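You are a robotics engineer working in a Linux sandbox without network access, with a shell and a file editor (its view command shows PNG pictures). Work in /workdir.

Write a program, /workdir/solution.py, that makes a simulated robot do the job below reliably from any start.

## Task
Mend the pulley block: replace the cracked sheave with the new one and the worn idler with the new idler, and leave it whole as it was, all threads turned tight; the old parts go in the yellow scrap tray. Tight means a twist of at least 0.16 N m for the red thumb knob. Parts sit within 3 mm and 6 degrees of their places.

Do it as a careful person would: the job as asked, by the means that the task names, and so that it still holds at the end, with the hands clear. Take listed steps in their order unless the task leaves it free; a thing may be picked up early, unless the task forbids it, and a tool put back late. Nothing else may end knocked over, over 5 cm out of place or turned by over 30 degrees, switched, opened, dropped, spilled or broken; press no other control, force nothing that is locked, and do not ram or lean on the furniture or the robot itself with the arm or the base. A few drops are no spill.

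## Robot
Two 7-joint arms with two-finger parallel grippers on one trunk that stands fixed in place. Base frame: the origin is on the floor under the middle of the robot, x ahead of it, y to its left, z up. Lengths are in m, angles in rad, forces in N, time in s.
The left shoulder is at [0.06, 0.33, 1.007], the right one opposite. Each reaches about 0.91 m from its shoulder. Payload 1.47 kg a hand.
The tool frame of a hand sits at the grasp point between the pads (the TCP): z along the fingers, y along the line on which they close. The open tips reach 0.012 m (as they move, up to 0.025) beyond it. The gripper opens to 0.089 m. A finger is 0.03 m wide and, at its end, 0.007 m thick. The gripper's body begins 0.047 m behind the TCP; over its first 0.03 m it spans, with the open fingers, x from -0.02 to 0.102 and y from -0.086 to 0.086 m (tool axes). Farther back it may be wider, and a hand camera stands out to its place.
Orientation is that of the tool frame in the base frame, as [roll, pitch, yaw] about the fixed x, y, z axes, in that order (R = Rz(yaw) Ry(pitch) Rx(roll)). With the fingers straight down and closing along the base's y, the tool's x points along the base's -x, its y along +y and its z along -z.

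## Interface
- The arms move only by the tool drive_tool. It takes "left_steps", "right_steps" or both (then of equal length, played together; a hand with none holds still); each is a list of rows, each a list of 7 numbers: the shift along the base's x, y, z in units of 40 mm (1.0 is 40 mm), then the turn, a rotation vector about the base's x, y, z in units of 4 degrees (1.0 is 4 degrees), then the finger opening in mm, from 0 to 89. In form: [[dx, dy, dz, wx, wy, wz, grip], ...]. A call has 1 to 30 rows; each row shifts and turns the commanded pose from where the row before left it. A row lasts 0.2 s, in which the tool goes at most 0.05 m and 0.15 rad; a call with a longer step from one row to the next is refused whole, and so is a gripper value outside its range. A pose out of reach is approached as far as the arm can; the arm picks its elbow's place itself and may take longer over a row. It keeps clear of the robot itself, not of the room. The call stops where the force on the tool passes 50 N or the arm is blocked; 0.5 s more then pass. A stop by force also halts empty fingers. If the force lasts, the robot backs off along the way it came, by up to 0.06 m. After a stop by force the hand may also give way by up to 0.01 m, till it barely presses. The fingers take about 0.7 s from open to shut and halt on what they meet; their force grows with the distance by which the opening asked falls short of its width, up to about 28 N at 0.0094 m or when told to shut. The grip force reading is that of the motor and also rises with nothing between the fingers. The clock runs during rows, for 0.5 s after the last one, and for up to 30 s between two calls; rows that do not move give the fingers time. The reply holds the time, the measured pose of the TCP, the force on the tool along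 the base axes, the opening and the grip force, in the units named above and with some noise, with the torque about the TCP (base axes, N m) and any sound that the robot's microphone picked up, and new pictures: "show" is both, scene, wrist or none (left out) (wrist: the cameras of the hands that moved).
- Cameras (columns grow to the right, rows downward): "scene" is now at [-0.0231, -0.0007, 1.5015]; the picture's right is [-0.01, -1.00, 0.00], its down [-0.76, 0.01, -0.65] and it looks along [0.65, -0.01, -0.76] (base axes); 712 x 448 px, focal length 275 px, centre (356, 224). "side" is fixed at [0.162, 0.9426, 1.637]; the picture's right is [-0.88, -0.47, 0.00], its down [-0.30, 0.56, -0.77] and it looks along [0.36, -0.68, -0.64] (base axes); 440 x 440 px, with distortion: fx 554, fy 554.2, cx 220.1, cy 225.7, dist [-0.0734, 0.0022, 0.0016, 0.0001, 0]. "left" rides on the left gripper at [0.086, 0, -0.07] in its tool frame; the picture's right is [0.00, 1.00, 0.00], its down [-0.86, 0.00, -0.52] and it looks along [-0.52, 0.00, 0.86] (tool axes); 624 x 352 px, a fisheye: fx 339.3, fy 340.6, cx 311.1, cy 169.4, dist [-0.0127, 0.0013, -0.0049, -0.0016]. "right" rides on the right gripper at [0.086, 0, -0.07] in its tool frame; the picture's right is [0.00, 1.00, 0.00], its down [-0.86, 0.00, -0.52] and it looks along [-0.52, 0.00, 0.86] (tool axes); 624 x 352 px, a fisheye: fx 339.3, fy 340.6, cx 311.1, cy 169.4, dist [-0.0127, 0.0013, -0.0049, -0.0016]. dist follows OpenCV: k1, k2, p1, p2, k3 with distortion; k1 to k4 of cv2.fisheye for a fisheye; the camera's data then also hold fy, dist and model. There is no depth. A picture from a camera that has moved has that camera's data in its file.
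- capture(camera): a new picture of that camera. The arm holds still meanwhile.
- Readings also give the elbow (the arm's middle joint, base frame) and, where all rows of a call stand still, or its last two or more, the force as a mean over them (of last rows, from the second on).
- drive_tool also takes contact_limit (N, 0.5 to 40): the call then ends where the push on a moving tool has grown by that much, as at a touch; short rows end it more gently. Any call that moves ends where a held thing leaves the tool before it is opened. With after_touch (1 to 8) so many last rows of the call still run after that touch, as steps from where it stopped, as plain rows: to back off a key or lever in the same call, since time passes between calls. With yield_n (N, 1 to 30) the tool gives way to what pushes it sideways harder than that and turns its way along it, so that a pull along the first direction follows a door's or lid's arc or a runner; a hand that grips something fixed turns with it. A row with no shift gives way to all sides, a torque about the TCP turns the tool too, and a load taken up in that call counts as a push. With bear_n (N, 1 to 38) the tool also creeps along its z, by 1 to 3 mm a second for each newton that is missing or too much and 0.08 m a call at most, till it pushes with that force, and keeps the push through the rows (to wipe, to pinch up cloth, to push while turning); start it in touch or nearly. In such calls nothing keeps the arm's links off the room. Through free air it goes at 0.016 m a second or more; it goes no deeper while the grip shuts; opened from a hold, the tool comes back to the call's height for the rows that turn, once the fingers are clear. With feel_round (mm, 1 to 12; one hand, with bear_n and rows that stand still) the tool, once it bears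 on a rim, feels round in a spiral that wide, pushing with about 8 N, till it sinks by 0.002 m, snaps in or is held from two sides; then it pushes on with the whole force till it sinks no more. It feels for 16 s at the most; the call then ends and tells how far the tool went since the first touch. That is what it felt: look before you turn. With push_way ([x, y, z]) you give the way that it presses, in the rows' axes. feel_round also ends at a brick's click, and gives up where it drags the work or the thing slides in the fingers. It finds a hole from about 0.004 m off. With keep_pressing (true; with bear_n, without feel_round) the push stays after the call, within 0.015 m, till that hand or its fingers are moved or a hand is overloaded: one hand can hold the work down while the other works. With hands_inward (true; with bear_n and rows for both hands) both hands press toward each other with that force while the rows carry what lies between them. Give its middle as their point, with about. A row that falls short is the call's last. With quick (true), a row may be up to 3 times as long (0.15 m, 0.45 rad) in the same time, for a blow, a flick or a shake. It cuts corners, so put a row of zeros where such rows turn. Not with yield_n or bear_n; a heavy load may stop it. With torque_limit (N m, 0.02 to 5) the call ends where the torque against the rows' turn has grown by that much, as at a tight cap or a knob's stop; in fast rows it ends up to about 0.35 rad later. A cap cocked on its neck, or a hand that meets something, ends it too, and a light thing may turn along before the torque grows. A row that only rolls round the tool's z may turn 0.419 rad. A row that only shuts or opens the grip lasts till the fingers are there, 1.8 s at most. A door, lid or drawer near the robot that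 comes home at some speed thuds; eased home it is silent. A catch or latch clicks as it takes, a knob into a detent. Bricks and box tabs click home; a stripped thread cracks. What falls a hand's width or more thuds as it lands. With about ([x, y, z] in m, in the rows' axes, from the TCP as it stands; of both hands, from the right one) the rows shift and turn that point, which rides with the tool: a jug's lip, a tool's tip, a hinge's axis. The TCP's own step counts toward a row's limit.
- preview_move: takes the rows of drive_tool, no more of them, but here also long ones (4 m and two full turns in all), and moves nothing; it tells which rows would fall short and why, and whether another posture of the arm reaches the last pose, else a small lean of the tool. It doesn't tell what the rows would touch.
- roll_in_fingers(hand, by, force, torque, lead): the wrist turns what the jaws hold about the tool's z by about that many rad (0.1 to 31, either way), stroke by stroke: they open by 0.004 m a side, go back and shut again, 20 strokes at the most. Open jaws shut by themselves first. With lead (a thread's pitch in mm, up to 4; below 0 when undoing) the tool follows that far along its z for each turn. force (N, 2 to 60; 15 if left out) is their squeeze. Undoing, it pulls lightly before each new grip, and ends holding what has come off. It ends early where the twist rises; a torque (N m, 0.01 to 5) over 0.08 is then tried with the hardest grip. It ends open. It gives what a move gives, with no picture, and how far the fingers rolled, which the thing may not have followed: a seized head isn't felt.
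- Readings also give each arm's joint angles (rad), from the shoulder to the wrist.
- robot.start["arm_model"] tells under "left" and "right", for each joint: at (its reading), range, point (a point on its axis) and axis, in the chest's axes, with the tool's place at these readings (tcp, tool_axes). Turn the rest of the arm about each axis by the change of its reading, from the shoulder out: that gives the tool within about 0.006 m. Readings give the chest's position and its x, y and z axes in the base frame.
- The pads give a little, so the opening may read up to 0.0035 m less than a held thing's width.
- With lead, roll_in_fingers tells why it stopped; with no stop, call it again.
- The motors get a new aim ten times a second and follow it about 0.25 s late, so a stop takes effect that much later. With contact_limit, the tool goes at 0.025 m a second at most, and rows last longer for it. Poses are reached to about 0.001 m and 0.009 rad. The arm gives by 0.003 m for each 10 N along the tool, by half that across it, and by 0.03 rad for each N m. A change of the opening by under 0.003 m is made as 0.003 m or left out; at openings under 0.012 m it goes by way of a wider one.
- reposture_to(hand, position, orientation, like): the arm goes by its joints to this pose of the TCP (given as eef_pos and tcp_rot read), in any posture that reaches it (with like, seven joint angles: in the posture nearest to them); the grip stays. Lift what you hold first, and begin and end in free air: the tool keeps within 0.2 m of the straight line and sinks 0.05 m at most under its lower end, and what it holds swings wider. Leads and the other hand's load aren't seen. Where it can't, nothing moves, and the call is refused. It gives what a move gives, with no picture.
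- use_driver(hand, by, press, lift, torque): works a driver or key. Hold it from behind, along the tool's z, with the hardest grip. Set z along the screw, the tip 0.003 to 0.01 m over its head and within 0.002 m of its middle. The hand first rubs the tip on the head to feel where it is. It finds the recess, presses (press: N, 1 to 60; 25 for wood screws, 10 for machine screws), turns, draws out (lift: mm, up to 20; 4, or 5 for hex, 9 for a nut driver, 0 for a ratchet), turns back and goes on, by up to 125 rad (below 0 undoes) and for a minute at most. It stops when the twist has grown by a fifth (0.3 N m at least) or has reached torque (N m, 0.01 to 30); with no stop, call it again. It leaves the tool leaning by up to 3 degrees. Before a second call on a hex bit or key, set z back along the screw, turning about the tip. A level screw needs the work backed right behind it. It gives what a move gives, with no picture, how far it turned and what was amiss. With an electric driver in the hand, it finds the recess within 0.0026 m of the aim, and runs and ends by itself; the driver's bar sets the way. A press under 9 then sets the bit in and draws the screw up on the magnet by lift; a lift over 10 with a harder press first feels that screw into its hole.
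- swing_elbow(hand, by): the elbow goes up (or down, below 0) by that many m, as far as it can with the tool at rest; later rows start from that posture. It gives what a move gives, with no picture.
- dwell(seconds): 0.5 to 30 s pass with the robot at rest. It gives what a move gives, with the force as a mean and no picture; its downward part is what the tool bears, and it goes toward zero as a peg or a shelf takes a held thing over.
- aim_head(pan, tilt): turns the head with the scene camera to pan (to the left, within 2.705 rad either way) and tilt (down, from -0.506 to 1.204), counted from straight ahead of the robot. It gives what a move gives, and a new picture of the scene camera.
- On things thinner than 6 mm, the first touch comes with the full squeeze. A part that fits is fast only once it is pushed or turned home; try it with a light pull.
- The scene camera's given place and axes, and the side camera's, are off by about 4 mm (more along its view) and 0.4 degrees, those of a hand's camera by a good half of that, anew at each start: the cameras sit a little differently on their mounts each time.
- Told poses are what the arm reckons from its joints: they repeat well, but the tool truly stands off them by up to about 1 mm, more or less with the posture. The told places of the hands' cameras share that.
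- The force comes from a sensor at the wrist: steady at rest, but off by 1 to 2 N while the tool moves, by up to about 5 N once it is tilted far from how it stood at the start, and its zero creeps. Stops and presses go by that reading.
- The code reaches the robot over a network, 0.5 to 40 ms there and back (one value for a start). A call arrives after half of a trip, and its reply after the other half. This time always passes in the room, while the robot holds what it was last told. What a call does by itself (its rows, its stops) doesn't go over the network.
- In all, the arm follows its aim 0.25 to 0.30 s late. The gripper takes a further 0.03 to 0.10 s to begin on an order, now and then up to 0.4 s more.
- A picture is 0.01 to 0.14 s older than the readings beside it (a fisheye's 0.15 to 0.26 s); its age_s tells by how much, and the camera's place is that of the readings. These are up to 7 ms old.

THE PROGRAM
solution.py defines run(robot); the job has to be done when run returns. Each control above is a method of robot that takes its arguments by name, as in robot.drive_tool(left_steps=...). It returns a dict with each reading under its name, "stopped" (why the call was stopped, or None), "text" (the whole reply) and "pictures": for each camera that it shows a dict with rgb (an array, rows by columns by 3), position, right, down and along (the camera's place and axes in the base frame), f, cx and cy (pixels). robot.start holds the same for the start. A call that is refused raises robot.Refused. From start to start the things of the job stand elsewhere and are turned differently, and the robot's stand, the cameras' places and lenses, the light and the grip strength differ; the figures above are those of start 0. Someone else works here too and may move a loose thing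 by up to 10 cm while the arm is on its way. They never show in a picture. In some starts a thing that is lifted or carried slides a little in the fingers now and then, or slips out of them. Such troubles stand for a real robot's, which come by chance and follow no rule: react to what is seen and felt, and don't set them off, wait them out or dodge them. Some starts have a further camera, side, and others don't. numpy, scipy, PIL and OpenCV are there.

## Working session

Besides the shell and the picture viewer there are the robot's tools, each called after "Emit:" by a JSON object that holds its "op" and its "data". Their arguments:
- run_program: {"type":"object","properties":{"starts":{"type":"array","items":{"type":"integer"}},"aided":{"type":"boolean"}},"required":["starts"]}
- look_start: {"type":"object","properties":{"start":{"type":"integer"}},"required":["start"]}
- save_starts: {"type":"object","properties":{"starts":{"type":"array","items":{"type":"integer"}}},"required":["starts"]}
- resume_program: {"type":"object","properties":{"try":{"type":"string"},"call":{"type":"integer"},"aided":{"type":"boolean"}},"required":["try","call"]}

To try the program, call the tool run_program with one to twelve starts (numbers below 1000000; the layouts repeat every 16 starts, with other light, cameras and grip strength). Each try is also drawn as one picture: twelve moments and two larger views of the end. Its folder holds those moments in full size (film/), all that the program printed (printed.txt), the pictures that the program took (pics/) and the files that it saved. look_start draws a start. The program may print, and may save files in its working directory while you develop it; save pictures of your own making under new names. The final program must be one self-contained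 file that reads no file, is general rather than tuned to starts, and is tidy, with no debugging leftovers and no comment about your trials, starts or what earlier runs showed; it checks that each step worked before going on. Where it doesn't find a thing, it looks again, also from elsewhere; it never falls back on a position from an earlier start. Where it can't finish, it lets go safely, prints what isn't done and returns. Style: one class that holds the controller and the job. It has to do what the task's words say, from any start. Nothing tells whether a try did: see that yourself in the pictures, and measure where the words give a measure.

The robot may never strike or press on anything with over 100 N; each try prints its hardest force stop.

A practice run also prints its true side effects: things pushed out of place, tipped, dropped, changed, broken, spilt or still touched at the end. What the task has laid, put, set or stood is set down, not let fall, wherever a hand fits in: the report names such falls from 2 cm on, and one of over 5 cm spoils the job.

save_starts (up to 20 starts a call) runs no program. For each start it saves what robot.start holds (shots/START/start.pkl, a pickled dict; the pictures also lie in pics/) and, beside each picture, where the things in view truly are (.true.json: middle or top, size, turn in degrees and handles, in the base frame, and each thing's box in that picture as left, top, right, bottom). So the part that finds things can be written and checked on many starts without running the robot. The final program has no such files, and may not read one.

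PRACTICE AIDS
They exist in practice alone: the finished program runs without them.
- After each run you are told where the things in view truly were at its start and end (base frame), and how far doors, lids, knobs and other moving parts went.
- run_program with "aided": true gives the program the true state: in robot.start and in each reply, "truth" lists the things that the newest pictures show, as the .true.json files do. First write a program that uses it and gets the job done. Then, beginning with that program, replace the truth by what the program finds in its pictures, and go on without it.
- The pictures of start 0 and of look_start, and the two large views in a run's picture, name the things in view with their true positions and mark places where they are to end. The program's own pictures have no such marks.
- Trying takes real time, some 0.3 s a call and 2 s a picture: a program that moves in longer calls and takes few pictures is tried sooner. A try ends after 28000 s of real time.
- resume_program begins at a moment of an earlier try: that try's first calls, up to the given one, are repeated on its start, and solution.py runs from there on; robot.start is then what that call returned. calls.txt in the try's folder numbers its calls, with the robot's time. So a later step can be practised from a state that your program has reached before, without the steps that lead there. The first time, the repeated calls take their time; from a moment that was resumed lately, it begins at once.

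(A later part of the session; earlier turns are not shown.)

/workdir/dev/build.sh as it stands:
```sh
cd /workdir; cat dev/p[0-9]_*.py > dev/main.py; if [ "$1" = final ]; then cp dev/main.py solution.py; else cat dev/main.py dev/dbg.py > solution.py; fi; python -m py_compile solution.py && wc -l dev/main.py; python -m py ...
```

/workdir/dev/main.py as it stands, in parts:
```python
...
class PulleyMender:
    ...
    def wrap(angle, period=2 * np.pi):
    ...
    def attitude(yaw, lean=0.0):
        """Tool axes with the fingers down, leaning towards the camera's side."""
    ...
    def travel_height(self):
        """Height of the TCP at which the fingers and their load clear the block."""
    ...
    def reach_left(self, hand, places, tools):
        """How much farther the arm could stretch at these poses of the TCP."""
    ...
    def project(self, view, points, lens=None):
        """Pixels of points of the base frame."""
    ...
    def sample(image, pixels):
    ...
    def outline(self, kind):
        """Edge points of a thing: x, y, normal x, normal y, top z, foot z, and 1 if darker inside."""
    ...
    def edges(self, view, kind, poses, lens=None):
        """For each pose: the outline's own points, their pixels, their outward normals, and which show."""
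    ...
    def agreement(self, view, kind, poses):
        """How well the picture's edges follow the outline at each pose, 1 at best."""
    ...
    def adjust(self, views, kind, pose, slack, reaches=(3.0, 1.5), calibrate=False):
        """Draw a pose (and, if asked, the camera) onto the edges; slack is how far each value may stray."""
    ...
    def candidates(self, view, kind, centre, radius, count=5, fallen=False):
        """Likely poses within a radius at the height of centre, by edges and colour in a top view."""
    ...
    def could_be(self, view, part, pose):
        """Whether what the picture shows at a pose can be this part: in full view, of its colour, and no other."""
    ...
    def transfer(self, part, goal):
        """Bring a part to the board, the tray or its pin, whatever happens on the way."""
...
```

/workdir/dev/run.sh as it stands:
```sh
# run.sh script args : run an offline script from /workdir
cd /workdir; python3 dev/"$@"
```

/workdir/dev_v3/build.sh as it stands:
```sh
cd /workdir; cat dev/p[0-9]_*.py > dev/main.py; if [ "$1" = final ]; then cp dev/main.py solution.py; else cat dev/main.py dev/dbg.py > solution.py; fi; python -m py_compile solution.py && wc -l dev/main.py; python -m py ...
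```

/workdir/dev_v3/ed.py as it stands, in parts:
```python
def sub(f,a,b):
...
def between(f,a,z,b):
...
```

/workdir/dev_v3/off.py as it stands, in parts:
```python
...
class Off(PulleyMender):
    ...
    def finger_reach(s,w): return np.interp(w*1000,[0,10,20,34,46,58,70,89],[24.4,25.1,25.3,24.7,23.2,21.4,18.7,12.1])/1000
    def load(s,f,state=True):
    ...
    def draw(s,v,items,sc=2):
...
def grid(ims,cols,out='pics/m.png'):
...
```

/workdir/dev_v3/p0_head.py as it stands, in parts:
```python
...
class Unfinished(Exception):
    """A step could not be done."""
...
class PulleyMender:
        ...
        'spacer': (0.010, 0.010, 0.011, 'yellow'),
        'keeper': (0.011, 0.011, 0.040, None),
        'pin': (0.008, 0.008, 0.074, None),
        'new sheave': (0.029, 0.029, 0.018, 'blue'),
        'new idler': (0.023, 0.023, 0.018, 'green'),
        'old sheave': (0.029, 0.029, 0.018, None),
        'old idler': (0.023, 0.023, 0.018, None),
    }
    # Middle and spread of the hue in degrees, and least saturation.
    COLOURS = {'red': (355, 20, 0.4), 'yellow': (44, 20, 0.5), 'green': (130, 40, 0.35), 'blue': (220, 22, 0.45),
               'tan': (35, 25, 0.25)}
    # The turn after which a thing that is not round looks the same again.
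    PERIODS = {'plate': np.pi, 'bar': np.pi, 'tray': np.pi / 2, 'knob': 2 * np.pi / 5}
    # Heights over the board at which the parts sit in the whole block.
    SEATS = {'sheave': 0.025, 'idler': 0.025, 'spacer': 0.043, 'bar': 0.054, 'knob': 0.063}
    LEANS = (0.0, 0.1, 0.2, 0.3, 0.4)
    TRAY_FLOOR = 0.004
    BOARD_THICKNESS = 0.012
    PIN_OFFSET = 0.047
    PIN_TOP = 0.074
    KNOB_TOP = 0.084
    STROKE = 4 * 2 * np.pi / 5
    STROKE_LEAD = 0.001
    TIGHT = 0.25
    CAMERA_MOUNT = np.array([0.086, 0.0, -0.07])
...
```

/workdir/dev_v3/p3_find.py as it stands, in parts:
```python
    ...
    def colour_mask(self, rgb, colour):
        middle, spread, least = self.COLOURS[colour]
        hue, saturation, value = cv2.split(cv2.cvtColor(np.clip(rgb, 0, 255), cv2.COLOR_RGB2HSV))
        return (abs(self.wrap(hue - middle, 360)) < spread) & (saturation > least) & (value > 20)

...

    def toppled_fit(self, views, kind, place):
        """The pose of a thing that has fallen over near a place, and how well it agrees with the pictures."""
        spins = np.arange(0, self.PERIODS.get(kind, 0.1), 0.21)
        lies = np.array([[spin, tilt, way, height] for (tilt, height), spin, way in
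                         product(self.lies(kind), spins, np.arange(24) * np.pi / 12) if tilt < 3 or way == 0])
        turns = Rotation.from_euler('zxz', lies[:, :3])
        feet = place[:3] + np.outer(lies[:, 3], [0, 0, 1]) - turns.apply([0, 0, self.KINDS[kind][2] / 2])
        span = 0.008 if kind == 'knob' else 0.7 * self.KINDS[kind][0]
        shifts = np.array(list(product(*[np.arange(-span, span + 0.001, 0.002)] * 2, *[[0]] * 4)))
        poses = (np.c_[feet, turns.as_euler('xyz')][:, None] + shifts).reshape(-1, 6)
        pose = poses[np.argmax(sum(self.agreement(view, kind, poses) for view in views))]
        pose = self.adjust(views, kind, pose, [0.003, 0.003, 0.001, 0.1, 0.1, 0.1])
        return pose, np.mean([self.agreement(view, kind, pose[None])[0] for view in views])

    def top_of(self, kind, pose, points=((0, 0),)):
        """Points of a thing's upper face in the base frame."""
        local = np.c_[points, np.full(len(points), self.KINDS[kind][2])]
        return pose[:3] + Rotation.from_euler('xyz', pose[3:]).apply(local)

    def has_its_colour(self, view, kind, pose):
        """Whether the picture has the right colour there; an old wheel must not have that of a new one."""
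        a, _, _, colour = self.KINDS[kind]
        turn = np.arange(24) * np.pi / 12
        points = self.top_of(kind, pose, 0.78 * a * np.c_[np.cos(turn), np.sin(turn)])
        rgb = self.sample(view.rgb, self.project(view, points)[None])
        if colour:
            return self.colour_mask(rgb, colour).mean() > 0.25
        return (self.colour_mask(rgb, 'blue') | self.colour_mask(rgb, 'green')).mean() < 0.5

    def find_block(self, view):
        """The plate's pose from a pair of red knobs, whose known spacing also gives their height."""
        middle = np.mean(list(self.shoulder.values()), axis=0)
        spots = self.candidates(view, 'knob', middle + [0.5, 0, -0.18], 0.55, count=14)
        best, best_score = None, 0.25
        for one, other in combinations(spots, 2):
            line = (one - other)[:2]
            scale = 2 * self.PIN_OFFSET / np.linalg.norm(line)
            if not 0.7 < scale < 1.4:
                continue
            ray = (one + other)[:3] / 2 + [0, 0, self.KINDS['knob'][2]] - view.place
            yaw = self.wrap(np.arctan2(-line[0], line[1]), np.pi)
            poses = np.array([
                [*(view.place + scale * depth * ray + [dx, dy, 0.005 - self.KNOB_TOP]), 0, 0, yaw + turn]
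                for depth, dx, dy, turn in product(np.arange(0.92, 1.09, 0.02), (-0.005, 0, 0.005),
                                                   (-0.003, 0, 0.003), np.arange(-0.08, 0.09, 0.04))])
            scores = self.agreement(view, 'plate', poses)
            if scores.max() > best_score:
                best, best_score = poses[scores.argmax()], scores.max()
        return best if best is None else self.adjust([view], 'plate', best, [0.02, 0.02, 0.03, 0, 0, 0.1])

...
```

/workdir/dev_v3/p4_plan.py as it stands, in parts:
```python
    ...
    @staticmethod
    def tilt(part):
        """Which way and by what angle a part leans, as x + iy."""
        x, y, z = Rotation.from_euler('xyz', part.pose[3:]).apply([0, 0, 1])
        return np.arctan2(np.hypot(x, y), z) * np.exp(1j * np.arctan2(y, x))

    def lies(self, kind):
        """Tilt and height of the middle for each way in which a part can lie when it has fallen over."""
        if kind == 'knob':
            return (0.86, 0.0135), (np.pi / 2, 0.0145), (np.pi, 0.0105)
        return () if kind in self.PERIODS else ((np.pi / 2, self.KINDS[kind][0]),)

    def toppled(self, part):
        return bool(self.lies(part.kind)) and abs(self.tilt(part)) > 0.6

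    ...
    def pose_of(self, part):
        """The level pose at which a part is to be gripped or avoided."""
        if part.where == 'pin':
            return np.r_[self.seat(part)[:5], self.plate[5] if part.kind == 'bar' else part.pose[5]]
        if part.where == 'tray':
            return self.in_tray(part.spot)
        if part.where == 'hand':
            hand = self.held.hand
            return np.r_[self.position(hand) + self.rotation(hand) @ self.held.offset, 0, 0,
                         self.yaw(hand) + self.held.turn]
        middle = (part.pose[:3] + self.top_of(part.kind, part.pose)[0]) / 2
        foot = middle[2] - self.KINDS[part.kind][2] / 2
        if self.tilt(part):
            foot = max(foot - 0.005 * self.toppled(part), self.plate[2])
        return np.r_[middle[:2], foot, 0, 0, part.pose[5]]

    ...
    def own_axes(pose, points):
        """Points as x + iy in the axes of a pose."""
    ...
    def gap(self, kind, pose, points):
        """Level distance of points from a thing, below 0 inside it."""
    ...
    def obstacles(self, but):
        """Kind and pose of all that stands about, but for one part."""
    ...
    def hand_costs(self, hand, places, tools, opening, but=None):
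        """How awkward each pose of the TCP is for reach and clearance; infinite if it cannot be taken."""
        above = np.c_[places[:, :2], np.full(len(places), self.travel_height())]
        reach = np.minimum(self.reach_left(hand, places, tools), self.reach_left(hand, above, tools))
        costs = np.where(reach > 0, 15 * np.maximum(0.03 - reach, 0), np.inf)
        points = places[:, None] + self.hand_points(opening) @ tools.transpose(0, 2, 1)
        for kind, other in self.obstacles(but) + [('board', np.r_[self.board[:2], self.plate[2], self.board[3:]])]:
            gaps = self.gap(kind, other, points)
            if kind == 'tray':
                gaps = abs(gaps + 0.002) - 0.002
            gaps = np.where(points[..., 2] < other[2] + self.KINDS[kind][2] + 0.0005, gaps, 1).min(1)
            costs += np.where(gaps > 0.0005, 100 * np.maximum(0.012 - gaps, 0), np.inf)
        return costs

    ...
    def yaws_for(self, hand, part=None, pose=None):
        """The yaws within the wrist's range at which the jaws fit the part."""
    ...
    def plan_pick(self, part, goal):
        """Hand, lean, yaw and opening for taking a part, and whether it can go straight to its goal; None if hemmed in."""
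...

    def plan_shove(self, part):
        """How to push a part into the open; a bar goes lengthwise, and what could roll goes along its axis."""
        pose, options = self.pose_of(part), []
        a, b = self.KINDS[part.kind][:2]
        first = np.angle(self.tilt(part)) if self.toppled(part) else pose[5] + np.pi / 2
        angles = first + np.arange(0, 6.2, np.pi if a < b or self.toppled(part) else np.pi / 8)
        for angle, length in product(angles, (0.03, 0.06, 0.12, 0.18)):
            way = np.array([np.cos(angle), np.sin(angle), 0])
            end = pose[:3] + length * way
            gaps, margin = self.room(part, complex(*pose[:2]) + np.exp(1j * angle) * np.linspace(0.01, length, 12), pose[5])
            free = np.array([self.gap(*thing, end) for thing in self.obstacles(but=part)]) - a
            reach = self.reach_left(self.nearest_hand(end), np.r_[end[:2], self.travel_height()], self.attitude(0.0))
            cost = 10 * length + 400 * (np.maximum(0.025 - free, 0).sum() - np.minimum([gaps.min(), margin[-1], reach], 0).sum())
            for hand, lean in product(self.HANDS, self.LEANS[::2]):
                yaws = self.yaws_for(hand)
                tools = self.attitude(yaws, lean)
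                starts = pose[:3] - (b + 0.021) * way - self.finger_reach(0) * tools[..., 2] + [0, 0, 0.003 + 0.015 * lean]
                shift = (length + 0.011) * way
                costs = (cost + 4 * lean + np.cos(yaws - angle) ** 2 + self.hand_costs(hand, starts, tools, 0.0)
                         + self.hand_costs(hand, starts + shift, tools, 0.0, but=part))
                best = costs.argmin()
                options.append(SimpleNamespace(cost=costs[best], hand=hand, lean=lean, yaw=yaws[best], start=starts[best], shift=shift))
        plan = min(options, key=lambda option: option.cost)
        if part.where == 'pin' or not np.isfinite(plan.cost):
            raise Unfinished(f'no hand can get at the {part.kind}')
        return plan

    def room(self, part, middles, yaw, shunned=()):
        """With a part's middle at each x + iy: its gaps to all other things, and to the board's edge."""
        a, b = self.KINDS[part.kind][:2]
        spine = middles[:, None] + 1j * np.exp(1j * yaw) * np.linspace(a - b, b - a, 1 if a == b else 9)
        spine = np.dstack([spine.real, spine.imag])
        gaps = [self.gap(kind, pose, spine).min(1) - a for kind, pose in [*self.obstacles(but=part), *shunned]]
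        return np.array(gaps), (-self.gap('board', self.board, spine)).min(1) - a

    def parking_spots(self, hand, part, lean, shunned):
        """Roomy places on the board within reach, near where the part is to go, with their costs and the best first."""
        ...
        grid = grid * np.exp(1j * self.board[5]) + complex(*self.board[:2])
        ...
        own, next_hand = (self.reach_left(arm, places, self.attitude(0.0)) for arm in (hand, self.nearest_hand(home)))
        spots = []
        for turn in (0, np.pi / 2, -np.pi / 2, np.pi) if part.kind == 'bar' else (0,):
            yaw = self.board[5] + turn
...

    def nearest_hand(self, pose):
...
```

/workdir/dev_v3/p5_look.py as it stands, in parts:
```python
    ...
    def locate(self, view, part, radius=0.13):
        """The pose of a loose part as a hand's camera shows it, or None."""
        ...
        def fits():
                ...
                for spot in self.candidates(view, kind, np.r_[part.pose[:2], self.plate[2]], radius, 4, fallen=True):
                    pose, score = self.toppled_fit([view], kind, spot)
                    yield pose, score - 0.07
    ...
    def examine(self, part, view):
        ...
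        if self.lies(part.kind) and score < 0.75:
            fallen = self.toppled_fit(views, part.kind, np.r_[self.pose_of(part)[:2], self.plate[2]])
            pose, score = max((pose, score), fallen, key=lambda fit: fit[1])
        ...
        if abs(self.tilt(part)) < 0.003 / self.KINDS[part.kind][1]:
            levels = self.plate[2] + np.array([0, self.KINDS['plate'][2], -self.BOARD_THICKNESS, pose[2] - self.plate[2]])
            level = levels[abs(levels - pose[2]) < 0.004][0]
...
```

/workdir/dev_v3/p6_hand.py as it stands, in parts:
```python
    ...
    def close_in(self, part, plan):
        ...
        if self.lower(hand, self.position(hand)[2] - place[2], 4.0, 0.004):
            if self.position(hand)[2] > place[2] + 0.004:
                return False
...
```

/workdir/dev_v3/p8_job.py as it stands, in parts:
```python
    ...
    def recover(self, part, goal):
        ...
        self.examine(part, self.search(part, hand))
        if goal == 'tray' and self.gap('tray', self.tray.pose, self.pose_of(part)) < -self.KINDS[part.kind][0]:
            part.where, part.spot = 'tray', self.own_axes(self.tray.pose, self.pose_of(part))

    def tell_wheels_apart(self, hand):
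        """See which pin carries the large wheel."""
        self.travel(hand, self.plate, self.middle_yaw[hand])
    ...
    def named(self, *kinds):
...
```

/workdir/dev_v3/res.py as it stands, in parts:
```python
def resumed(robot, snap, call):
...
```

```bash
cd /workdir/dev && python3 - <<'E'
from ed import *
between('p0_head.py',"    # Middle and spread of the hue","    # The turn after which",
'''    # Middle and spread of the hue in degrees, least and most saturation.
    COLOURS = {
        'red': (355, 20, 0.4, 1.0),
        'yellow': (44, 20, 0.5, 1.0),
        'green': (130, 40, 0.35, 1.0),
        'blue': (220, 22, 0.45, 1.0),
        'tan': (42, 32, 0.17, 0.52),
    }
''')
sub('p3_find.py',"middle, spread, least = self.COLOURS[colour]","middle, spread, least, most = self.COLOURS[colour]")
sub('p3_find.py',"        return (abs(self.wrap(hue - middle, 360)) < spread) & (saturation > least) & (value > 20)",
"        return (abs(self.wrap(hue - middle, 360)) < spread) & (saturation > least) & (saturation <= most) & (value > 20)")
E
cat ed.py; grep -n "COLOURS" -A8 p0_head.py
```

```text
def sub(f,a,b):
    f='/workdir/dev/'+f
    s=open(f).read(); assert s.count(a)==1,(f,a,s.count(a)); open(f,'w').write(s.replace(a,b))
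def between(f,a,z,b):
    f='/workdir/dev/'+f
    s=open(f).read(); i=s.index(a); j=s.index(z,i) if z else len(s); open(f,'w').write(s[:i]+b+s[j:])
42:    COLOURS = {
43-        'red': (355, 20, 0.4, 1.0),
44-        'yellow': (44, 20, 0.5, 1.0),
45-        'green': (130, 40, 0.35, 1.0),
46-        'blue': (220, 22, 0.45, 1.0),
47-        'tan': (42, 32, 0.17, 0.52),
48-    }
49-    # The turn after which a thing that is not round looks the same again.
50-    PERIODS = {'plate': np.pi, 'bar': np.pi, 'tray': np.pi / 2, 'knob': 2 * np.pi / 5}
```

```bash
cd /workdir/dev && python3 - <<'E'
from ed import *
between('p3_find.py',"    def toppled_fit(","    def top_of(",
'''    def toppled_fit(self, views, kind, seen_at):
        """The pose of a thing that has fallen over where the first view shows a point, and its agreement."""
        spins = np.arange(0, self.PERIODS.get(kind, 0.1), 0.21)
        lies = np.array([[spin, tilt, way, height] for (tilt, height), spin, way in
                         product(self.lies(kind), spins, np.arange(24) * np.pi / 12) if tilt < 3 or way == 0])
        turns = Rotation.from_euler('zxz', lies[:, :3])
        sight = seen_at - views[0].place
        middles = seen_at + np.outer(self.floor_under(seen_at) + lies[:, 3] - seen_at[2], sight / sight[2])
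        feet = middles - turns.apply([0, 0, self.KINDS[kind][2] / 2])
        steps = 0.002 * np.arange(-4, 5) if self.KINDS[kind][0] < 0.02 else 0.0025 * np.arange(-6, 7)
        shifts = np.array([[x, y, 0, 0, 0, 0] for x, y in product(steps, steps)])
        poses = (np.c_[feet, turns.as_euler('xyz')][:, None] + shifts).reshape(-1, 6)
        pose = poses[np.argmax(sum(self.agreement(view, kind, poses) for view in views))]
        pose = self.adjust(views, kind, pose, [0.003, 0.003, 0.001, 0.1, 0.1, 0.1])
        return pose, np.mean([self.agreement(view, kind, pose[None])[0] for view in views])

    def floor_under(self, point):
        """The height of the plate, the tray's floor, the board or the table under a point."""
        floors = (('plate', self.plate, self.KINDS['plate'][2]), ('tray', self.tray.pose, self.TRAY_FLOOR),
                  ('board', self.board, 0.0))
        heights = [height for kind, pose, height in floors if self.gap(kind, pose, point) < 0]
        return self.plate[2] + max(heights, default=-self.BOARD_THICKNESS)

    def middle_of(self, kind, pose):
        return (pose[:3] + self.top_of(kind, pose)[0]) / 2

''')
between('p3_find.py',"    def has_its_colour(","    def find_block(",
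'''    def has_its_colour(self, view, kind, pose):
        """Whether the picture has the right colour there; one that lies flat need only differ from a new wheel."""
        a, _, _, colour = self.KINDS[kind]
        turn = np.arange(24) * np.pi / 12
        points = self.top_of(kind, pose, 0.78 * a * np.c_[np.cos(turn), np.sin(turn)])
        rgb = self.sample(view.rgb, self.project(view, points)[None])
        if colour or (self.lies(kind) and abs(self.tilt(pose)) > self.TOPPLED):
            return self.colour_mask(rgb, colour or 'tan').mean() > 0.25
        return (self.colour_mask(rgb, 'blue') | self.colour_mask(rgb, 'green')).mean() < 0.5

''')
sub('p0_head.py',"    TRAY_FLOOR =","    TOPPLED = 0.6\n    TRAY_FLOOR =")
sub('p4_plan.py','''    def tilt(part):
        """Which way and by what angle a part leans, as x + iy."""
        x, y, z = Rotation.from_euler('xyz', part.pose[3:]).apply([0, 0, 1])''','''    def tilt(pose):
        """Which way and by what angle a thing leans, as x + iy."""
        x, y, z = Rotation.from_euler('xyz', pose[3:]).apply([0, 0, 1])''')
import re
for f in ('p4_plan.py','p5_look.py','p6_hand.py','p7_fit.py','p8_job.py'):
    s=open(f).read(); s=s.replace('self.tilt(part)','self.tilt(part.pose)'); open(f,'w').write(s)
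sub('p4_plan.py',"abs(self.tilt(part.pose)) > 0.6","abs(self.tilt(part.pose)) > self.TOPPLED")
sub('p4_plan.py',"        return () if kind in self.PERIODS else ((np.pi / 2, self.KINDS[kind][0]),)",
'''        a, _, height, _ = self.KINDS[kind]
        tilts = () if kind in self.PERIODS else (0.8, 1.05, 1.3, np.pi / 2) if a > height else (np.pi / 2,)
        return [(tilt, a * np.sin(tilt) + height / 2 * np.cos(tilt)) for tilt in tilts]''')
sub('p4_plan.py',"        middle = (part.pose[:3] + self.top_of(part.kind, part.pose)[0]) / 2","        middle = self.middle_of(part.kind, part.pose)")
sub('p4_plan.py',"np.where(gaps > 0.0005, 100 * np.maximum(0.012 - gaps, 0), np.inf)",
 "np.interp(gaps, [0.0005, 0.003, 0.012], [5, 0.9, 0], left=np.inf)")
sub('p5_look.py',"pose, score = self.toppled_fit([view], kind, spot)","pose, score = self.toppled_fit([view], kind, self.top_of(kind, spot)[0])")
sub('p5_look.py',"self.toppled_fit(views, part.kind, np.r_[self.pose_of(part)[:2], self.plate[2]])","self.toppled_fit(views, part.kind, self.middle_of(part.kind, part.pose))")
sub('p5_look.py',"levels = self.plate[2] + np.array([0, self.KINDS['plate'][2], -self.BOARD_THICKNESS, pose[2] - self.plate[2]])",
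 "levels = np.array([self.floor_under(pose), self.plate[2], pose[2]])")
sub('p6_hand.py',"> place[2] + 0.004:","> place[2] + self.KINDS[part.kind][2] / 4:")
between('p8_job.py',"        if goal == 'tray' and self.gap('tray'","\n    def tell_wheels",
'''        in_tray = self.gap('tray', self.tray.pose, self.pose_of(part)) < -0.008
        if goal == 'tray' and in_tray and self.plan_pick(part, goal) is None:
            part.where, part.spot = 'tray', self.own_axes(self.tray.pose, self.pose_of(part))
''')
between('p4_plan.py',"    def plan_shove(","    def room(",
'''    def shove_paths(self, part):
        """Cost, direction and length of each push; a bar goes lengthwise, and what could roll goes along its axis."""
        pose, paths = self.pose_of(part), []
        a, b = self.KINDS[part.kind][:2]
        first = np.angle(self.tilt(part.pose)) if self.toppled(part) else pose[5] + np.pi / 2
        angles = first + np.arange(0, 6.2, np.pi if a < b or self.toppled(part) else np.pi / 8)
        for angle, length in product(angles, (0.02, 0.035, 0.05, 0.07, 0.095, 0.125, 0.16, 0.2)):
            path = complex(*pose[:2]) + np.exp(1j * angle) * np.linspace(0.01, length, 12)
            gaps, margins = self.room(part, path, pose[5])
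            end = np.array([path[-1].real, path[-1].imag, self.travel_height()])
            free = np.array([self.gap(*thing, end) for thing in self.obstacles(but=part)]) - a
            reach = self.reach_left(self.nearest_hand(end), end, self.attitude(0.0))
            lacking = np.r_[0.025 - free, -gaps.min(), -margins[-1] - 0.01, -reach - 0.03]
            paths.append((10 * length + 400 * np.maximum(lacking, 0).sum(), angle, length))
        return sorted(paths)

    def plan_shove(self, part):
        """Hand, lean, yaw, start and shift for pushing a part into the open."""
        best = SimpleNamespace(cost=np.inf)
        for cost, angle, length in self.shove_paths(part):
            if cost >= best.cost:
                break
            way = np.array([np.cos(angle), np.sin(angle), 0])
            behind = self.pose_of(part)[:3] - (self.KINDS[part.kind][1] + 0.021) * way
            shift = (length + 0.011) * way
            for hand, lean in product(self.HANDS, self.LEANS[::2]):
                yaws = self.yaws_for(hand)
                tools = self.attitude(yaws, lean)
                starts = behind - self.finger_reach(0) * tools[..., 2] + [0, 0, 0.003 + 0.015 * lean]
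                costs = (cost + 4 * lean + np.cos(yaws - angle) ** 2 + self.hand_costs(hand, starts, tools, 0.0)
                         + self.hand_costs(hand, starts + shift, tools, 0.0, but=part))
                index = costs.argmin()
                if costs[index] < best.cost:
                    best = SimpleNamespace(cost=costs[index], hand=hand, lean=lean, yaw=yaws[index],
                                           start=starts[index], shift=shift)
        if part.where == 'pin' or not np.isfinite(best.cost):
            raise Unfinished(f'no hand can get at the {part.kind}')
        return best

''')
sub('p4_plan.py','''        spots = []
        for turn in (0, np.pi / 2''','''        bar = self.named('bar')[0]
        if part.kind == 'knob' and bar.where == 'pin' and not bar.done:
            shunned = [*shunned, *(('bar', pose) for _, pose in self.parking_spots(hand, bar, 0.0, ())[:1])]
        spots = []
        for turn in (0, np.pi / 2''')
E
sh build.sh; cat > t18.py <<'E'
from off import *
import sys
m=Off(); ims=[]
def show(run,calls,kind):
    vs=[m.load(f'runs/{run}/snap_{c:04d}.pkl') for c in calls]
    part=[p for p in m.parts if p.kind==kind][0]
    t=[t for t in vs[0].truth if t['name']=={'old sheave':'cracked sheave'}.get(kind,kind)][0]
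    print(run,'true',t['centre'],t['tilt'],t['yaw'])
    for v in vs:
        m.load(v.name); part=[p for p in m.parts if p.kind==kind][0]; part.pose[3:]=0; part.pose[2]=m.plate[2]
        t0=time.time(); pose=m.locate(v,part,0.16)
        print('  ',v.name[-8:],None if pose is None else (m.middle_of(kind,pose)*1e3,np.degrees(abs(m.tilt(pose))),m.agreement(v,kind,pose[None])),'%.1fs'%(time.time()-t0))
        ims.append(m.draw(v,[] if pose is None else [(kind,pose)],1.0))
        if pose is not None:
            part.pose=pose; part.where='loose'
            m.shoulder=v.d['state']['shoulder']; pl=m.plan_pick(part,'tray'); print('     ',pl)
show('022_start29',(286,289,295),'old sheave')
show('022_start28',(313,316,319),'old sheave')
grid(ims,2)
E
sh run.sh t18.py; sh run.sh t15.py 2>&1 | cut -c1-200 | tail -20
```

```text
1537 dev/main.py
022_start29 true [0.541, -0.037, 0.814] 56 -58.0
   0286.pkl None 3.2s
   0289.pkl None 2.3s
   0295.pkl None 2.3s
022_start28 true [0.526, -0.306, 0.805] 90 -22.0
   0313.pkl (array([ 528.08, -307.39,  806.4 ]), np.float64(72.94030911891252), array([0.67])) 2.6s
      namespace(cost=np.float64(8.61940053181819), hand='right', lean=0.0, yaw=np.float64(-4.886921905584128), opening=0.081, direct=np.False_)
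   0316.pkl (array([ 497.19, -312.02,  806.05]), np.float64(73.46214247381019), array([0.65])) 2.5s
      namespace(cost=np.float64(12.491930553266691), hand='right', lean=0.0, yaw=np.float64(-0.5235987755983089), opening=0.081, direct=np.False_)
   0319.pkl (array([ 523.15, -309.09,  806.12]), np.float64(71.60967367029124), array([0.67])) 3.0s
      namespace(cost=np.float64(8.298534885312574), hand='right', lean=0.0, yaw=np.float64(-2.0943951023932037), opening=0.081, direct=np.False_)
020_start22 None 0.0s
   namespace(cost=np.float64(8.565193304520706), hand='right', lean=0.4, yaw=np.float64(-2.9670597283903675), start=array([ 0.75, -0.01,  0.8 ]), shift=array([-0.  ,  0.03,  0.  ])) 0.1s
020_start24 namespace(cost=np.float64(4.01589697603744), hand='right', lean=0.1, yaw=np.float64(-1.5680510143769881), opening=0.04, direct=np.True_) 0.0s
020_start27 namespace(cost=np.float64(16.545488216444422), hand='right', lean=0.2, yaw=np.float64(-2.7925268031909347), opening=0.081, direct=np.False_) 0.4s
   park (np.float64(7.130489454601428), array([ 0.68, -0.07,  0.77,  0.  ,  0.  , -0.  ]), np.float64(-1.3962634015954725))
020_start27 namespace(cost=np.float64(16.225621133203063), hand='left', lean=0.3, yaw=np.float64(4.712388980384681), opening=0.07100000000000001, direct=np.False_) 0.2s
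   park (np.float64(9.33707735271002), array([ 0.68, -0.07,  0.77,  0.  ,  0.  , -0.  ]), np.float64(1.9198621771937563))
310 [ 0.73 -0.04  0.8   1.57 -0.   -2.01] [0.66] 1.9s
Traceback (most recent call last):
  File "/workdir/dev/t15.py", line 14, in <module>
    p.pose=r; print('  ',m.pose_of(p),m.tilt(p)); pl=m.plan_pick(p,'pin'); print('  ',pl or m.plan_shove(p))
                                      ~~~~~~^^^
  File "<string>", line 600, in tilt
TypeError: 'types.SimpleNamespace' object is not subscriptable
```

```bash
cd /workdir/dev && sed -i 's/m.tilt(p))/m.tilt(p.pose))/' t15.py && cat > t19.py <<'E'
from off import *
m=Off(); ims=[]; kind='old sheave'
for c in (286,289,295):
    v=m.load(f'runs/022_start29/snap_{c:04d}.pkl'); part=[p for p in m.parts if p.kind==kind][0]
    print(c,part.pose[:3]*1e3,v.tcp*1e3); items=[]
    for spot in m.candidates(v,kind,np.r_[0.57,-0.1,m.plate[2]],0.16,4,fallen=True):
        pose,score=m.toppled_fit([v],kind,m.top_of(kind,spot)[0])
        print('   ',spot[:2]*1e3,m.middle_of(kind,pose)*1e3,np.degrees(abs(m.tilt(pose))).round(),score.round(2),m.could_be(v,part,pose),m.has_its_colour(v,kind,pose)); items.append((kind,pose))
    ims.append(m.draw(v,items,1.0))
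    ims.append(cv2.cvtColor(m.colour_mask(v.rgb,'tan').astype(np.uint8)*255,cv2.COLOR_GRAY2BGR))
grid(ims,2)
E
sh run.sh t19.py
```

```text
286 [565.68 -96.35 772.2 ] [565.2 -96.2 939.6]
    [ 561. -259.] [ 555.35 -248.02  803.53] 45.0 0.39 False False
    [526. -27.] [538.91 -45.06 815.42] 60.0 0.59 False False
289 [ 617.3  -246.62  800.84] [ 617.5 -247.2  900.4]
    [ 554. -259.] [ 557.41 -259.67  803.03] 45.0 0.56 False True
    [524. -16.] [529.21 -59.58 816.4 ] 78.0 0.49 False False
295 [ 593.45 -233.59  772.2 ] [ 592.8 -233.5  940.7]
    [ 559. -256.] [ 562.35 -252.97  803.09] 46.0 0.35 False True
    [519.  -1.] [538.32 -43.15 815.41] 60.0 0.61 True True
    [531. -43.] [539.86 -50.9  814.46] 62.0 0.54 True True
    [507.  41.] [495.64  17.9  800.  ] 46.0 0.68 False False
```

View /workdir/pics/m.png

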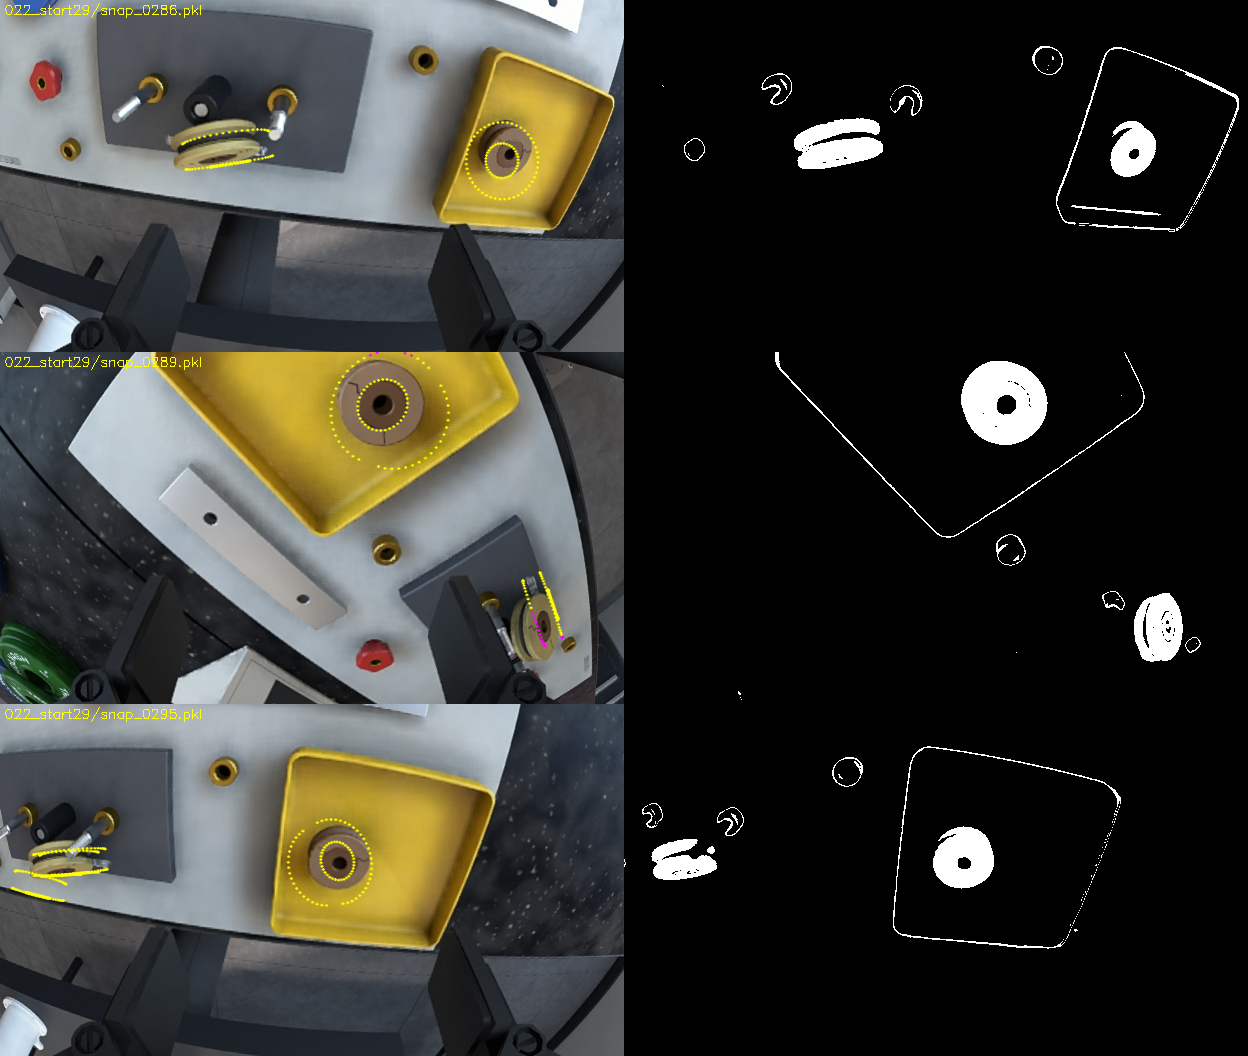

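```bash
cd /workdir/dev && python3 - <<'E'
from ed import *
sub('p3_find.py','''        pose = poses[np.argmax(sum(self.agreement(view, kind, poses) for view in views))]
        pose = self.adjust(views, kind, pose, [0.003, 0.003, 0.001, 0.1, 0.1, 0.1])
''','''        scores = sum(self.colour_contrast(view, kind, poses) for view in views)
        likely = np.argsort(-scores)[:1500]
        scores = scores[likely] + sum(self.agreement(view, kind, poses[likely]) for view in views)
        pose = self.adjust(views, kind, poses[likely[scores.argmax()]], [0.003, 0.003, 0.001, 0.1, 0.1, 0.1])
''')
sub('p3_find.py','''    def floor_under(''','''    def colour_contrast(self, view, kind, poses):
        """For each pose, how much more of the thing's colour there is just inside its outline than just outside."""
        mask = self.colour_mask(view.rgb, self.KINDS[kind][3] or 'tan').astype(np.float32)
        mask = cv2.GaussianBlur(mask, (0, 0), 1.5)
        scores = []
        for batch in np.array_split(poses, 1 + len(poses) // 2000):
            _, pixels, normals, _, _ = self.edges(view, kind, batch)
            contrast = self.sample(mask, pixels - 3 * normals) - self.sample(mask, pixels + 3 * normals)
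            scores.append(contrast[:, self.outline(kind)[:, 4] > self.outline(kind)[:, 5]].mean(1))
        return np.concatenate(scores)

    def floor_under(''')
E
sh build.sh; sh run.sh t19.py; sh run.sh t18.py
```

```text
1550 dev/main.py
286 [565.68 -96.35 772.2 ] [565.2 -96.2 939.6]
    [ 561. -259.] [ 560.14 -238.15  805.64] 78.0 0.46 False True
    [526. -27.] [542.32 -36.74 815.95] 75.0 0.6 True True
289 [ 617.3  -246.62  800.84] [ 617.5 -247.2  900.4]
    [ 554. -259.] [ 560.05 -256.18  806.39] 59.0 0.3 False True
    [524. -16.] [540.95 -44.6  815.63] 61.0 0.31 False True
295 [ 593.45 -233.59  772.2 ] [ 592.8 -233.5  940.7]
    [ 559. -256.] [ 565.88 -248.23  806.3 ] 87.0 0.35 True True
    [519.  -1.] [542.91 -39.03 815.83] 76.0 0.5 True True
    [531. -43.] [537.16 -50.94 814.92] 62.0 0.59 False False
    [507.  41.] [515.42  10.12 801.03] 65.0 0.46 True True
022_start29 true [0.541, -0.037, 0.814] 56 -58.0
   0286.pkl (array([542.23, -36.67, 815.73]), np.float64(74.82220709398152), array([0.59])) 2.9s
      namespace(cost=np.float64(17.287978766743137), hand='right', lean=0.0, yaw=np.float64(-5.0614548307835605), opening=0.081, direct=np.False_)
   0289.pkl None 1.9s
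   0295.pkl None 1.9s
022_start28 true [0.526, -0.306, 0.805] 90 -22.0
   0313.pkl (array([ 523.41, -312.54,  805.32]), np.float64(76.88095278349756), array([0.69])) 2.3s
      namespace(cost=np.float64(8.55144012615832), hand='right', lean=0.0, yaw=np.float64(-4.886921905584128), opening=0.081, direct=np.False_)
   0316.pkl (array([ 525.49, -311.14,  802.73]), np.float64(45.431427447107), array([0.55])) 2.5s
      namespace(cost=np.float64(10.079107952067481), hand='right', lean=0.2, yaw=np.float64(-5.235987755982993), opening=0.081, direct=np.False_)
   0319.pkl (array([ 525.71, -305.9 ,  804.41]), np.float64(90.90774795394186), array([0.88])) 2.3s
      namespace(cost=np.float64(15.123164228201269), hand='right', lean=0.1, yaw=np.float64(-2.617993877991502), opening=0.081, direct=np.False_)
```

View /workdir/pics/m.png

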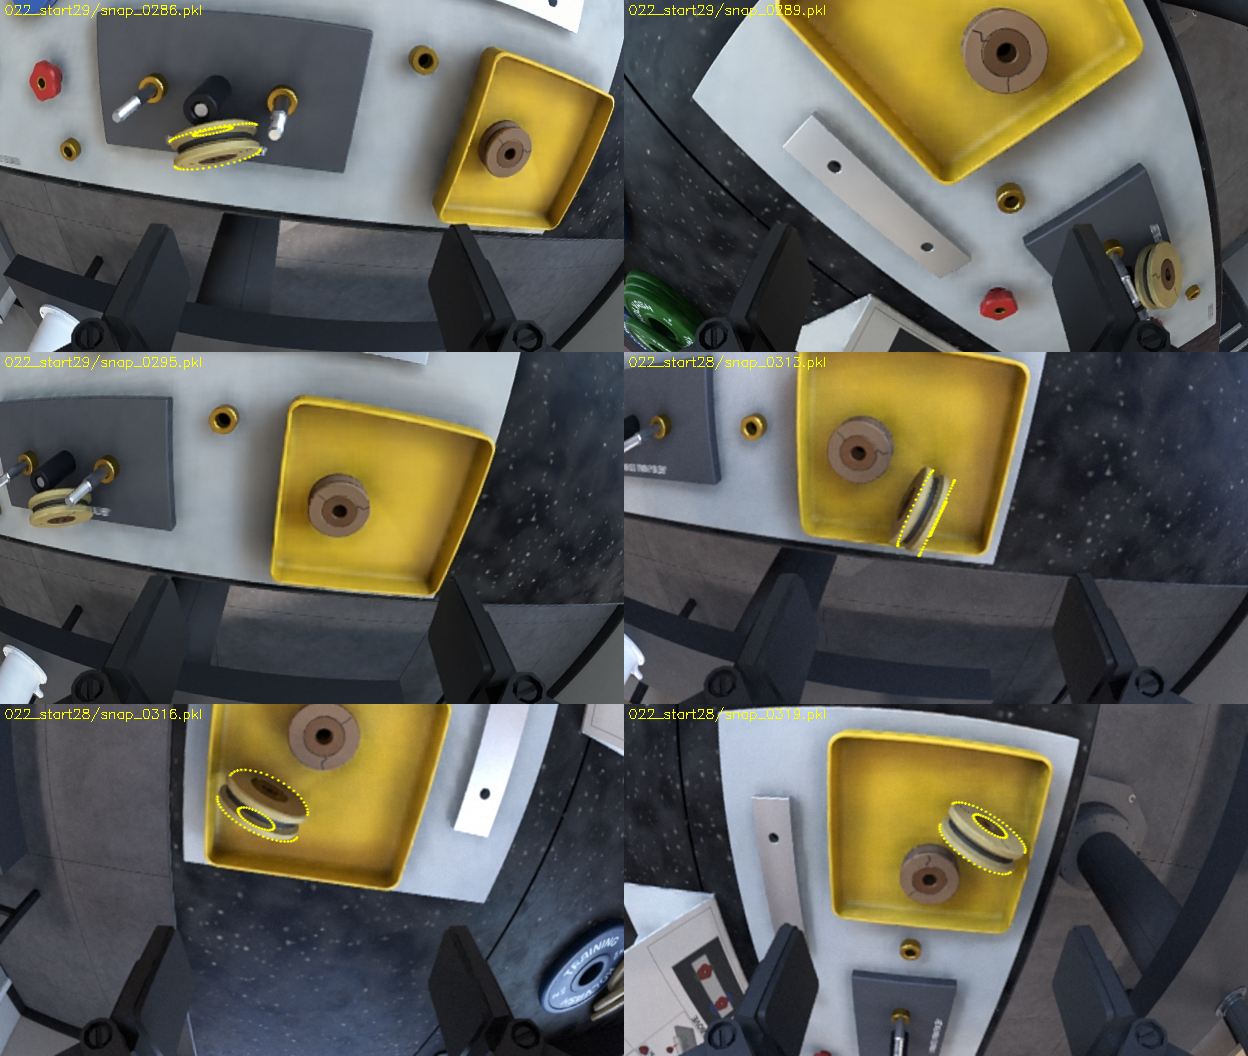

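```bash
cd /workdir && cat dev/res.py dev/e23.py; grep -n '#28[0-7] ' runs/022_start29/log.txt | cut -c1-150; sed -n 282,290p runs/022_start29/calls.txt | cut -c1-150
```

```text
def resumed(robot, snap, call):
    d=pickle.load(open(snap,'rb'))
    m=Dbg.__new__(Dbg); m.__dict__.update(d['state']); m.robot=Spy(robot); m.robot.n=call
    m.readings={k:v for k,v in d.items() if k not in('state','png','pic','stack','truth')}; m.readings.update(robot.start)
    return m
def run(robot):
    m=resumed(robot,'/workdir/runs/016_start9/snap_0200.pkl',200)
    part=m.held.part
    def show(tag,p):
        m.look('scene' if p.kind!='spacer' else m.busy); ts=[t for t in m.robot.truth if t['name']==TN.get(p.kind,p.kind)]
        t=min(ts,key=lambda t:np.linalg.norm(np.array(t['centre'])-p.pose[:3])) if ts else {'centre':None,'tilt':None}
        print(tag,p.kind,t['centre'],t['tilt'],'believed %.0f'%np.degrees(abs(m.tilt(p))),'t',m.readings['time'])
    try:
        part.pose[3]=3; m.park(part); part.pose[3]=0; show('first',part)
        m.transfer(part,'board'); show('end',part)
        for p in [part]+m.named('bar','new idler')+m.named('knob')[:1]:
            show('before',p); m.drag_clear(p); show('after',p)
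    except Exception: print(traceback.format_exc()[-500:])
406:    #280 t424 r n3 d[ 0.  0. 26.] w0 g0 -> [569.8  17.  900.1] F [ 0.2 -0.4 -0.7] Tz 0.0 W57.2 J [ 0.5  0.6  0.2 -0.7] 
409:    #281 t425 r n5 d[  -4.  -112.9    0. ] w-0 g64 -> [565.4 -95.7 899.6] F [ 0.  -0.5 -0.2] Tz 0.0 W64.4 J [ 0.3  0.4  0.1 -0.9] 
410:    #282 t426 r n1 d[0. 0. 0.] w0 g0 -> [565.8 -96.2 899.5] F [ 0.1 -0.5 -0.2] Tz -0.01 W0.0 J [ 0.3  0.4  0.1 -0.9] 
414:    #283 t428 r n1 d[0. 0. 0.] w0 g69 -> [565.8 -96.2 899.5] F [ 0.3 -0.3 -0.1] Tz -0.01 W68.8 J [ 0.3  0.4  0.1 -0.9] 
416:    #284 t429 r n4 d[0. 0. 0.] w-72 g89 -> [566.5 -96.2 900.7] F [ 0.4 -0.2  0. ] Tz 0.0 W88.8 J [ 0.5  0.4 -0.1  0.3] 
417:    #285 t430 r n3 d[-0.8 -0.2 39.5] w-0 g89 -> [565.2 -96.2 939.6] F [ 0.2 -0.3 -0.1] Tz 0.0 W88.8 J [ 0.5  0.3 -0.1  0.3] 
418:    #286 look right search
420:    #287 t435 r n5 d[0. 0. 0.] w-108 g89 -> [565.  -95.8 939.4] F [ 0.1 -0.4 -0.1] Tz 0.0 W88.8 J [ 0.7  0.3 -0.3  2.1] 
282 426.4 s drive_tool
283 427.8 s drive_tool
284 429.2 s drive_tool
285 430.3 s drive_tool
286 430.3 s capture
287 435.4 s drive_tool
288 437.6 s drive_tool
289 437.6 s capture
290 442.8 s drive_tool
```

```bash
cd /workdir && cat > dev/rs.sh <<'E'
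# rs.sh RUN CALL KIND GOAL : continue one transfer from a snapshot
cd /workdir; sh dev/build.sh; cat dev/main.py dev/dbg.py dev/res.py > solution.py
cat >> solution.py <<F
def run(robot):
    m=resumed(robot,'/workdir/runs/$1/snap_$(printf %04d $2).pkl',$2)
    part=[p for p in m.named('$3') if not p.done][0]
    try: m.transfer(part,'$4'); print('done',part.where,m.readings['time'])
    except Exception: print(traceback.format_exc()[-500:])
F
E
sh dev/rs.sh 022_start29 286 'old sheave' tray
```

```text
1550 dev/main.py
```

Emit:
{"op": "resume_program", "data": {"try": "022_start29", "call": 286, "aided": true}}

```text
start 29: the program ran to its end; ended at 533 s after 66 calls; force stops 0; side effects: none; picture: runs/023_start29/film.png
truly, at the start (base frame, m): brass spacer middle [0.57, 0.017, 0.82], turned -90.0 degrees; new sheave middle [0.658, 0.141, 0.781], turned 14.0 degrees; brass spacer middle [0.57, -0.077, 0.791], turned -90.0 degrees; new idler middle [0.577, 0.248, 0.781], turned 87.0 degrees; cable keeper middle [0.57, -0.03, 0.806], turned -90.0 degrees; cover bar middle [0.57, -0.03, 0.83], turned -90.0 degrees; red thumb knob middle [0.57, 0.017, 0.845], turned -90.0 degrees; red thumb knob middle [0.57, -0.077, 0.845], turned -90.0 degrees; cracked sheave middle [0.57, 0.017, 0.806], turned -90.0 degrees; worn idler middle [0.57, -0.077, 0.806], turned -90.0 degrees; scrap top [0.56, -0.29, 0.776], turned -90.0 degrees; yellow scrap tray middle [0.56, -0.29, 0.784], turned -90.0 degrees; pulley bracket middle [0.57, -0.03, 0.809], turned -90.0 degrees; pulley board middle [0.6, -0.03, 0.766], turned -90.0 degrees
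truly, at the end (base frame, m): brass spacer middle [0.57, 0.017, 0.791], turned -90.0 degrees; brass spacer middle [0.5, 0.12, 0.777], turned -100.0 degrees; new sheave middle [0.658, 0.141, 0.781], turned 14.0 degrees; brass spacer middle [0.57, -0.077, 0.791], turned -91.0 degrees; brass spacer middle [0.611, -0.17, 0.777], turned -107.0 degrees; new idler middle [0.577, 0.248, 0.781], turned 87.0 degrees; cable keeper middle [0.57, -0.029, 0.806], turned -170.0 degrees; cover bar middle [0.686, -0.22, 0.776], turned -89.0 degrees; red thumb knob middle [0.57, 0.13, 0.782], turned 32.0 degrees; red thumb knob middle [0.679, -0.079, 0.782], turned 2.0 degrees; cracked sheave middle [0.56, -0.321, 0.785], turned -29.0 degrees; worn idler middle [0.558, -0.261, 0.785], turned -70.0 degrees; scrap top [0.56, -0.29, 0.776], turned -90.0 degrees; yellow scrap tray middle [0.56, -0.29, 0.784], turned -90.0 degrees; pulley bracket middle [0.57, -0.03, 0.809], turned -90.0 degrees; pulley board middle [0.6, -0.03, 0.766], turned -90.0 degrees
truly, parts that move: check scale tare button slides from 0 (shut) to 2 (open) mm: -0 at the start, -0 to -0 on the way, -0 at the end
done tray 533.1
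```

```bash
cd /workdir && grep -v '^    #' runs/023_start29/log.txt | grep -v 'locate [^o]' | cut -c1-170 | head -40
```

```text
== transfer old sheave tray t430
  pick old sheave tray t430
  search old sheave right t430
  > locate old sheave at [552.9 -31.6 814.4] rpy[ 78.3  -0.4 -75.8] ERR [11.9  5.4 34.4] tyaw 32.0 tilt 56 score 0.70
  > examine old sheave at [548.1 -34.  809.7] rpy[ 53.9  12.9 -75.8] ERR [ 7.1  3.  29.7] tyaw 32.0 tilt 56 sure True
  > plan_pick right lean 0.0 yaw -290 open 0.081 cost 15.75 direct False
  > locate old sheave at [548.1 -33.2 809.7] rpy[ 53.9  12.9 -75.8] ERR [ 7.1  3.8 29.7] tyaw 32.0 tilt 56 score 0.90
  > locate old sheave at [548.9 -33.3 809.7] rpy[ 53.9  12.9 -75.8] ERR [ 7.9  3.7 29.7] tyaw 32.0 tilt 56 score 0.92
  > close_in False
  search old sheave right t452
  > locate old sheave at [531.1 -58.3 815.4] rpy[88.5 -0.2 70.2] ERR [-7.9  3.7 37.4] tyaw -21.0 tilt 90 score 0.84
  > examine old sheave at [531.  -58.7 816.2] rpy[ 90.7 -13.5  70.2] ERR [-8.   3.3 38.2] tyaw -21.0 tilt 90 sure True
  > plan_pick right lean 0.0 yaw -180 open 0.081 cost 11.99 direct False
  > locate old sheave at [531.1 -58.8 816.2] rpy[ 90.7 -13.5  70.2] ERR [-7.9  3.2 38.2] tyaw -21.0 tilt 90 score 0.85
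  > locate old sheave at [531.1 -58.5 816.2] rpy[ 90.7 -13.5  70.2] ERR [-7.9  3.5 38.2] tyaw -21.0 tilt 90 score 0.83
  > close_in True
  > measure_grip old sheave at [539.6 -61.4 802.1] rpy[ 0.   0.  70.2] ERR [ 0.6  0.6 23.1] tyaw -21.0 tilt 90 score 0.15 off [-0.2  0.  22.9]
  lift_off right old sheave t474
  park old sheave t475
  > measure_slide old sheave at [504.6 199.4 873.8] rpy[  0.    0.  120.5] ERR [ 1.6  2.4 10.8] tyaw 25.0 tilt 132 score 0.26 off [-12.4   0.   25.7]
  > carry [-65.1 229.7] turn 0 yaw -130 lean 0.8
  release loose t486
  > set_down True
  pick old sheave tray t490
  search old sheave left t490
  unfold left  t495
  > unfold [1.19, 0.12, -0.76, 1.78, 0.09, 1.27, 0.26]
  > locate old sheave at [488.3 188.3 772.2] rpy[0. 0. 0.] ERR [0.3 0.3 0.2] tyaw 31.0 tilt 180 score 0.89
  > examine old sheave at [488.2 188.7 772.2] rpy[0. 0. 0.] ERR [0.2 0.7 0.2] tyaw 31.0 tilt 180 sure True
  > plan_pick right lean 0.0 yaw -130 open 0.07100000000000001 cost 0.94 direct True
  unfold right  t507
  > unfold [1.27, 0.14, -0.85, 1.78, 0.11, 1.27, -0.48]
  > locate old sheave at [487.3 188.6 772.2] rpy[0. 0. 0.] ERR [-0.7  0.6  0.2] tyaw 31.0 tilt 180 score 0.88
  > locate old sheave at [487.1 188.4 772.2] rpy[0. 0. 0.] ERR [-0.9  0.4  0.2] tyaw 31.0 tilt 180 score 0.83
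  > close_in True
  > measure_grip old sheave at [487.5 188.4 772.2] rpy[0. 0. 0.] ERR [-0.5  0.4  0.2] tyaw 31.0 tilt 180 score 0.70 off [ 0.1 -0.  23.6]
  lift_off right old sheave t518
  scrap old sheave t520
  > measure_slide old sheave at [ 557.5 -322.3  876.7] rpy[ 0.   0.  29.9] ERR [ 0.5 -0.3  0.7] tyaw 61.0 tilt 179 score 0.67 off [ 0.1 -0.  23.6]
  > carry [ -12.2 -291.9] turn 0 yaw -100 lean 0.0
```

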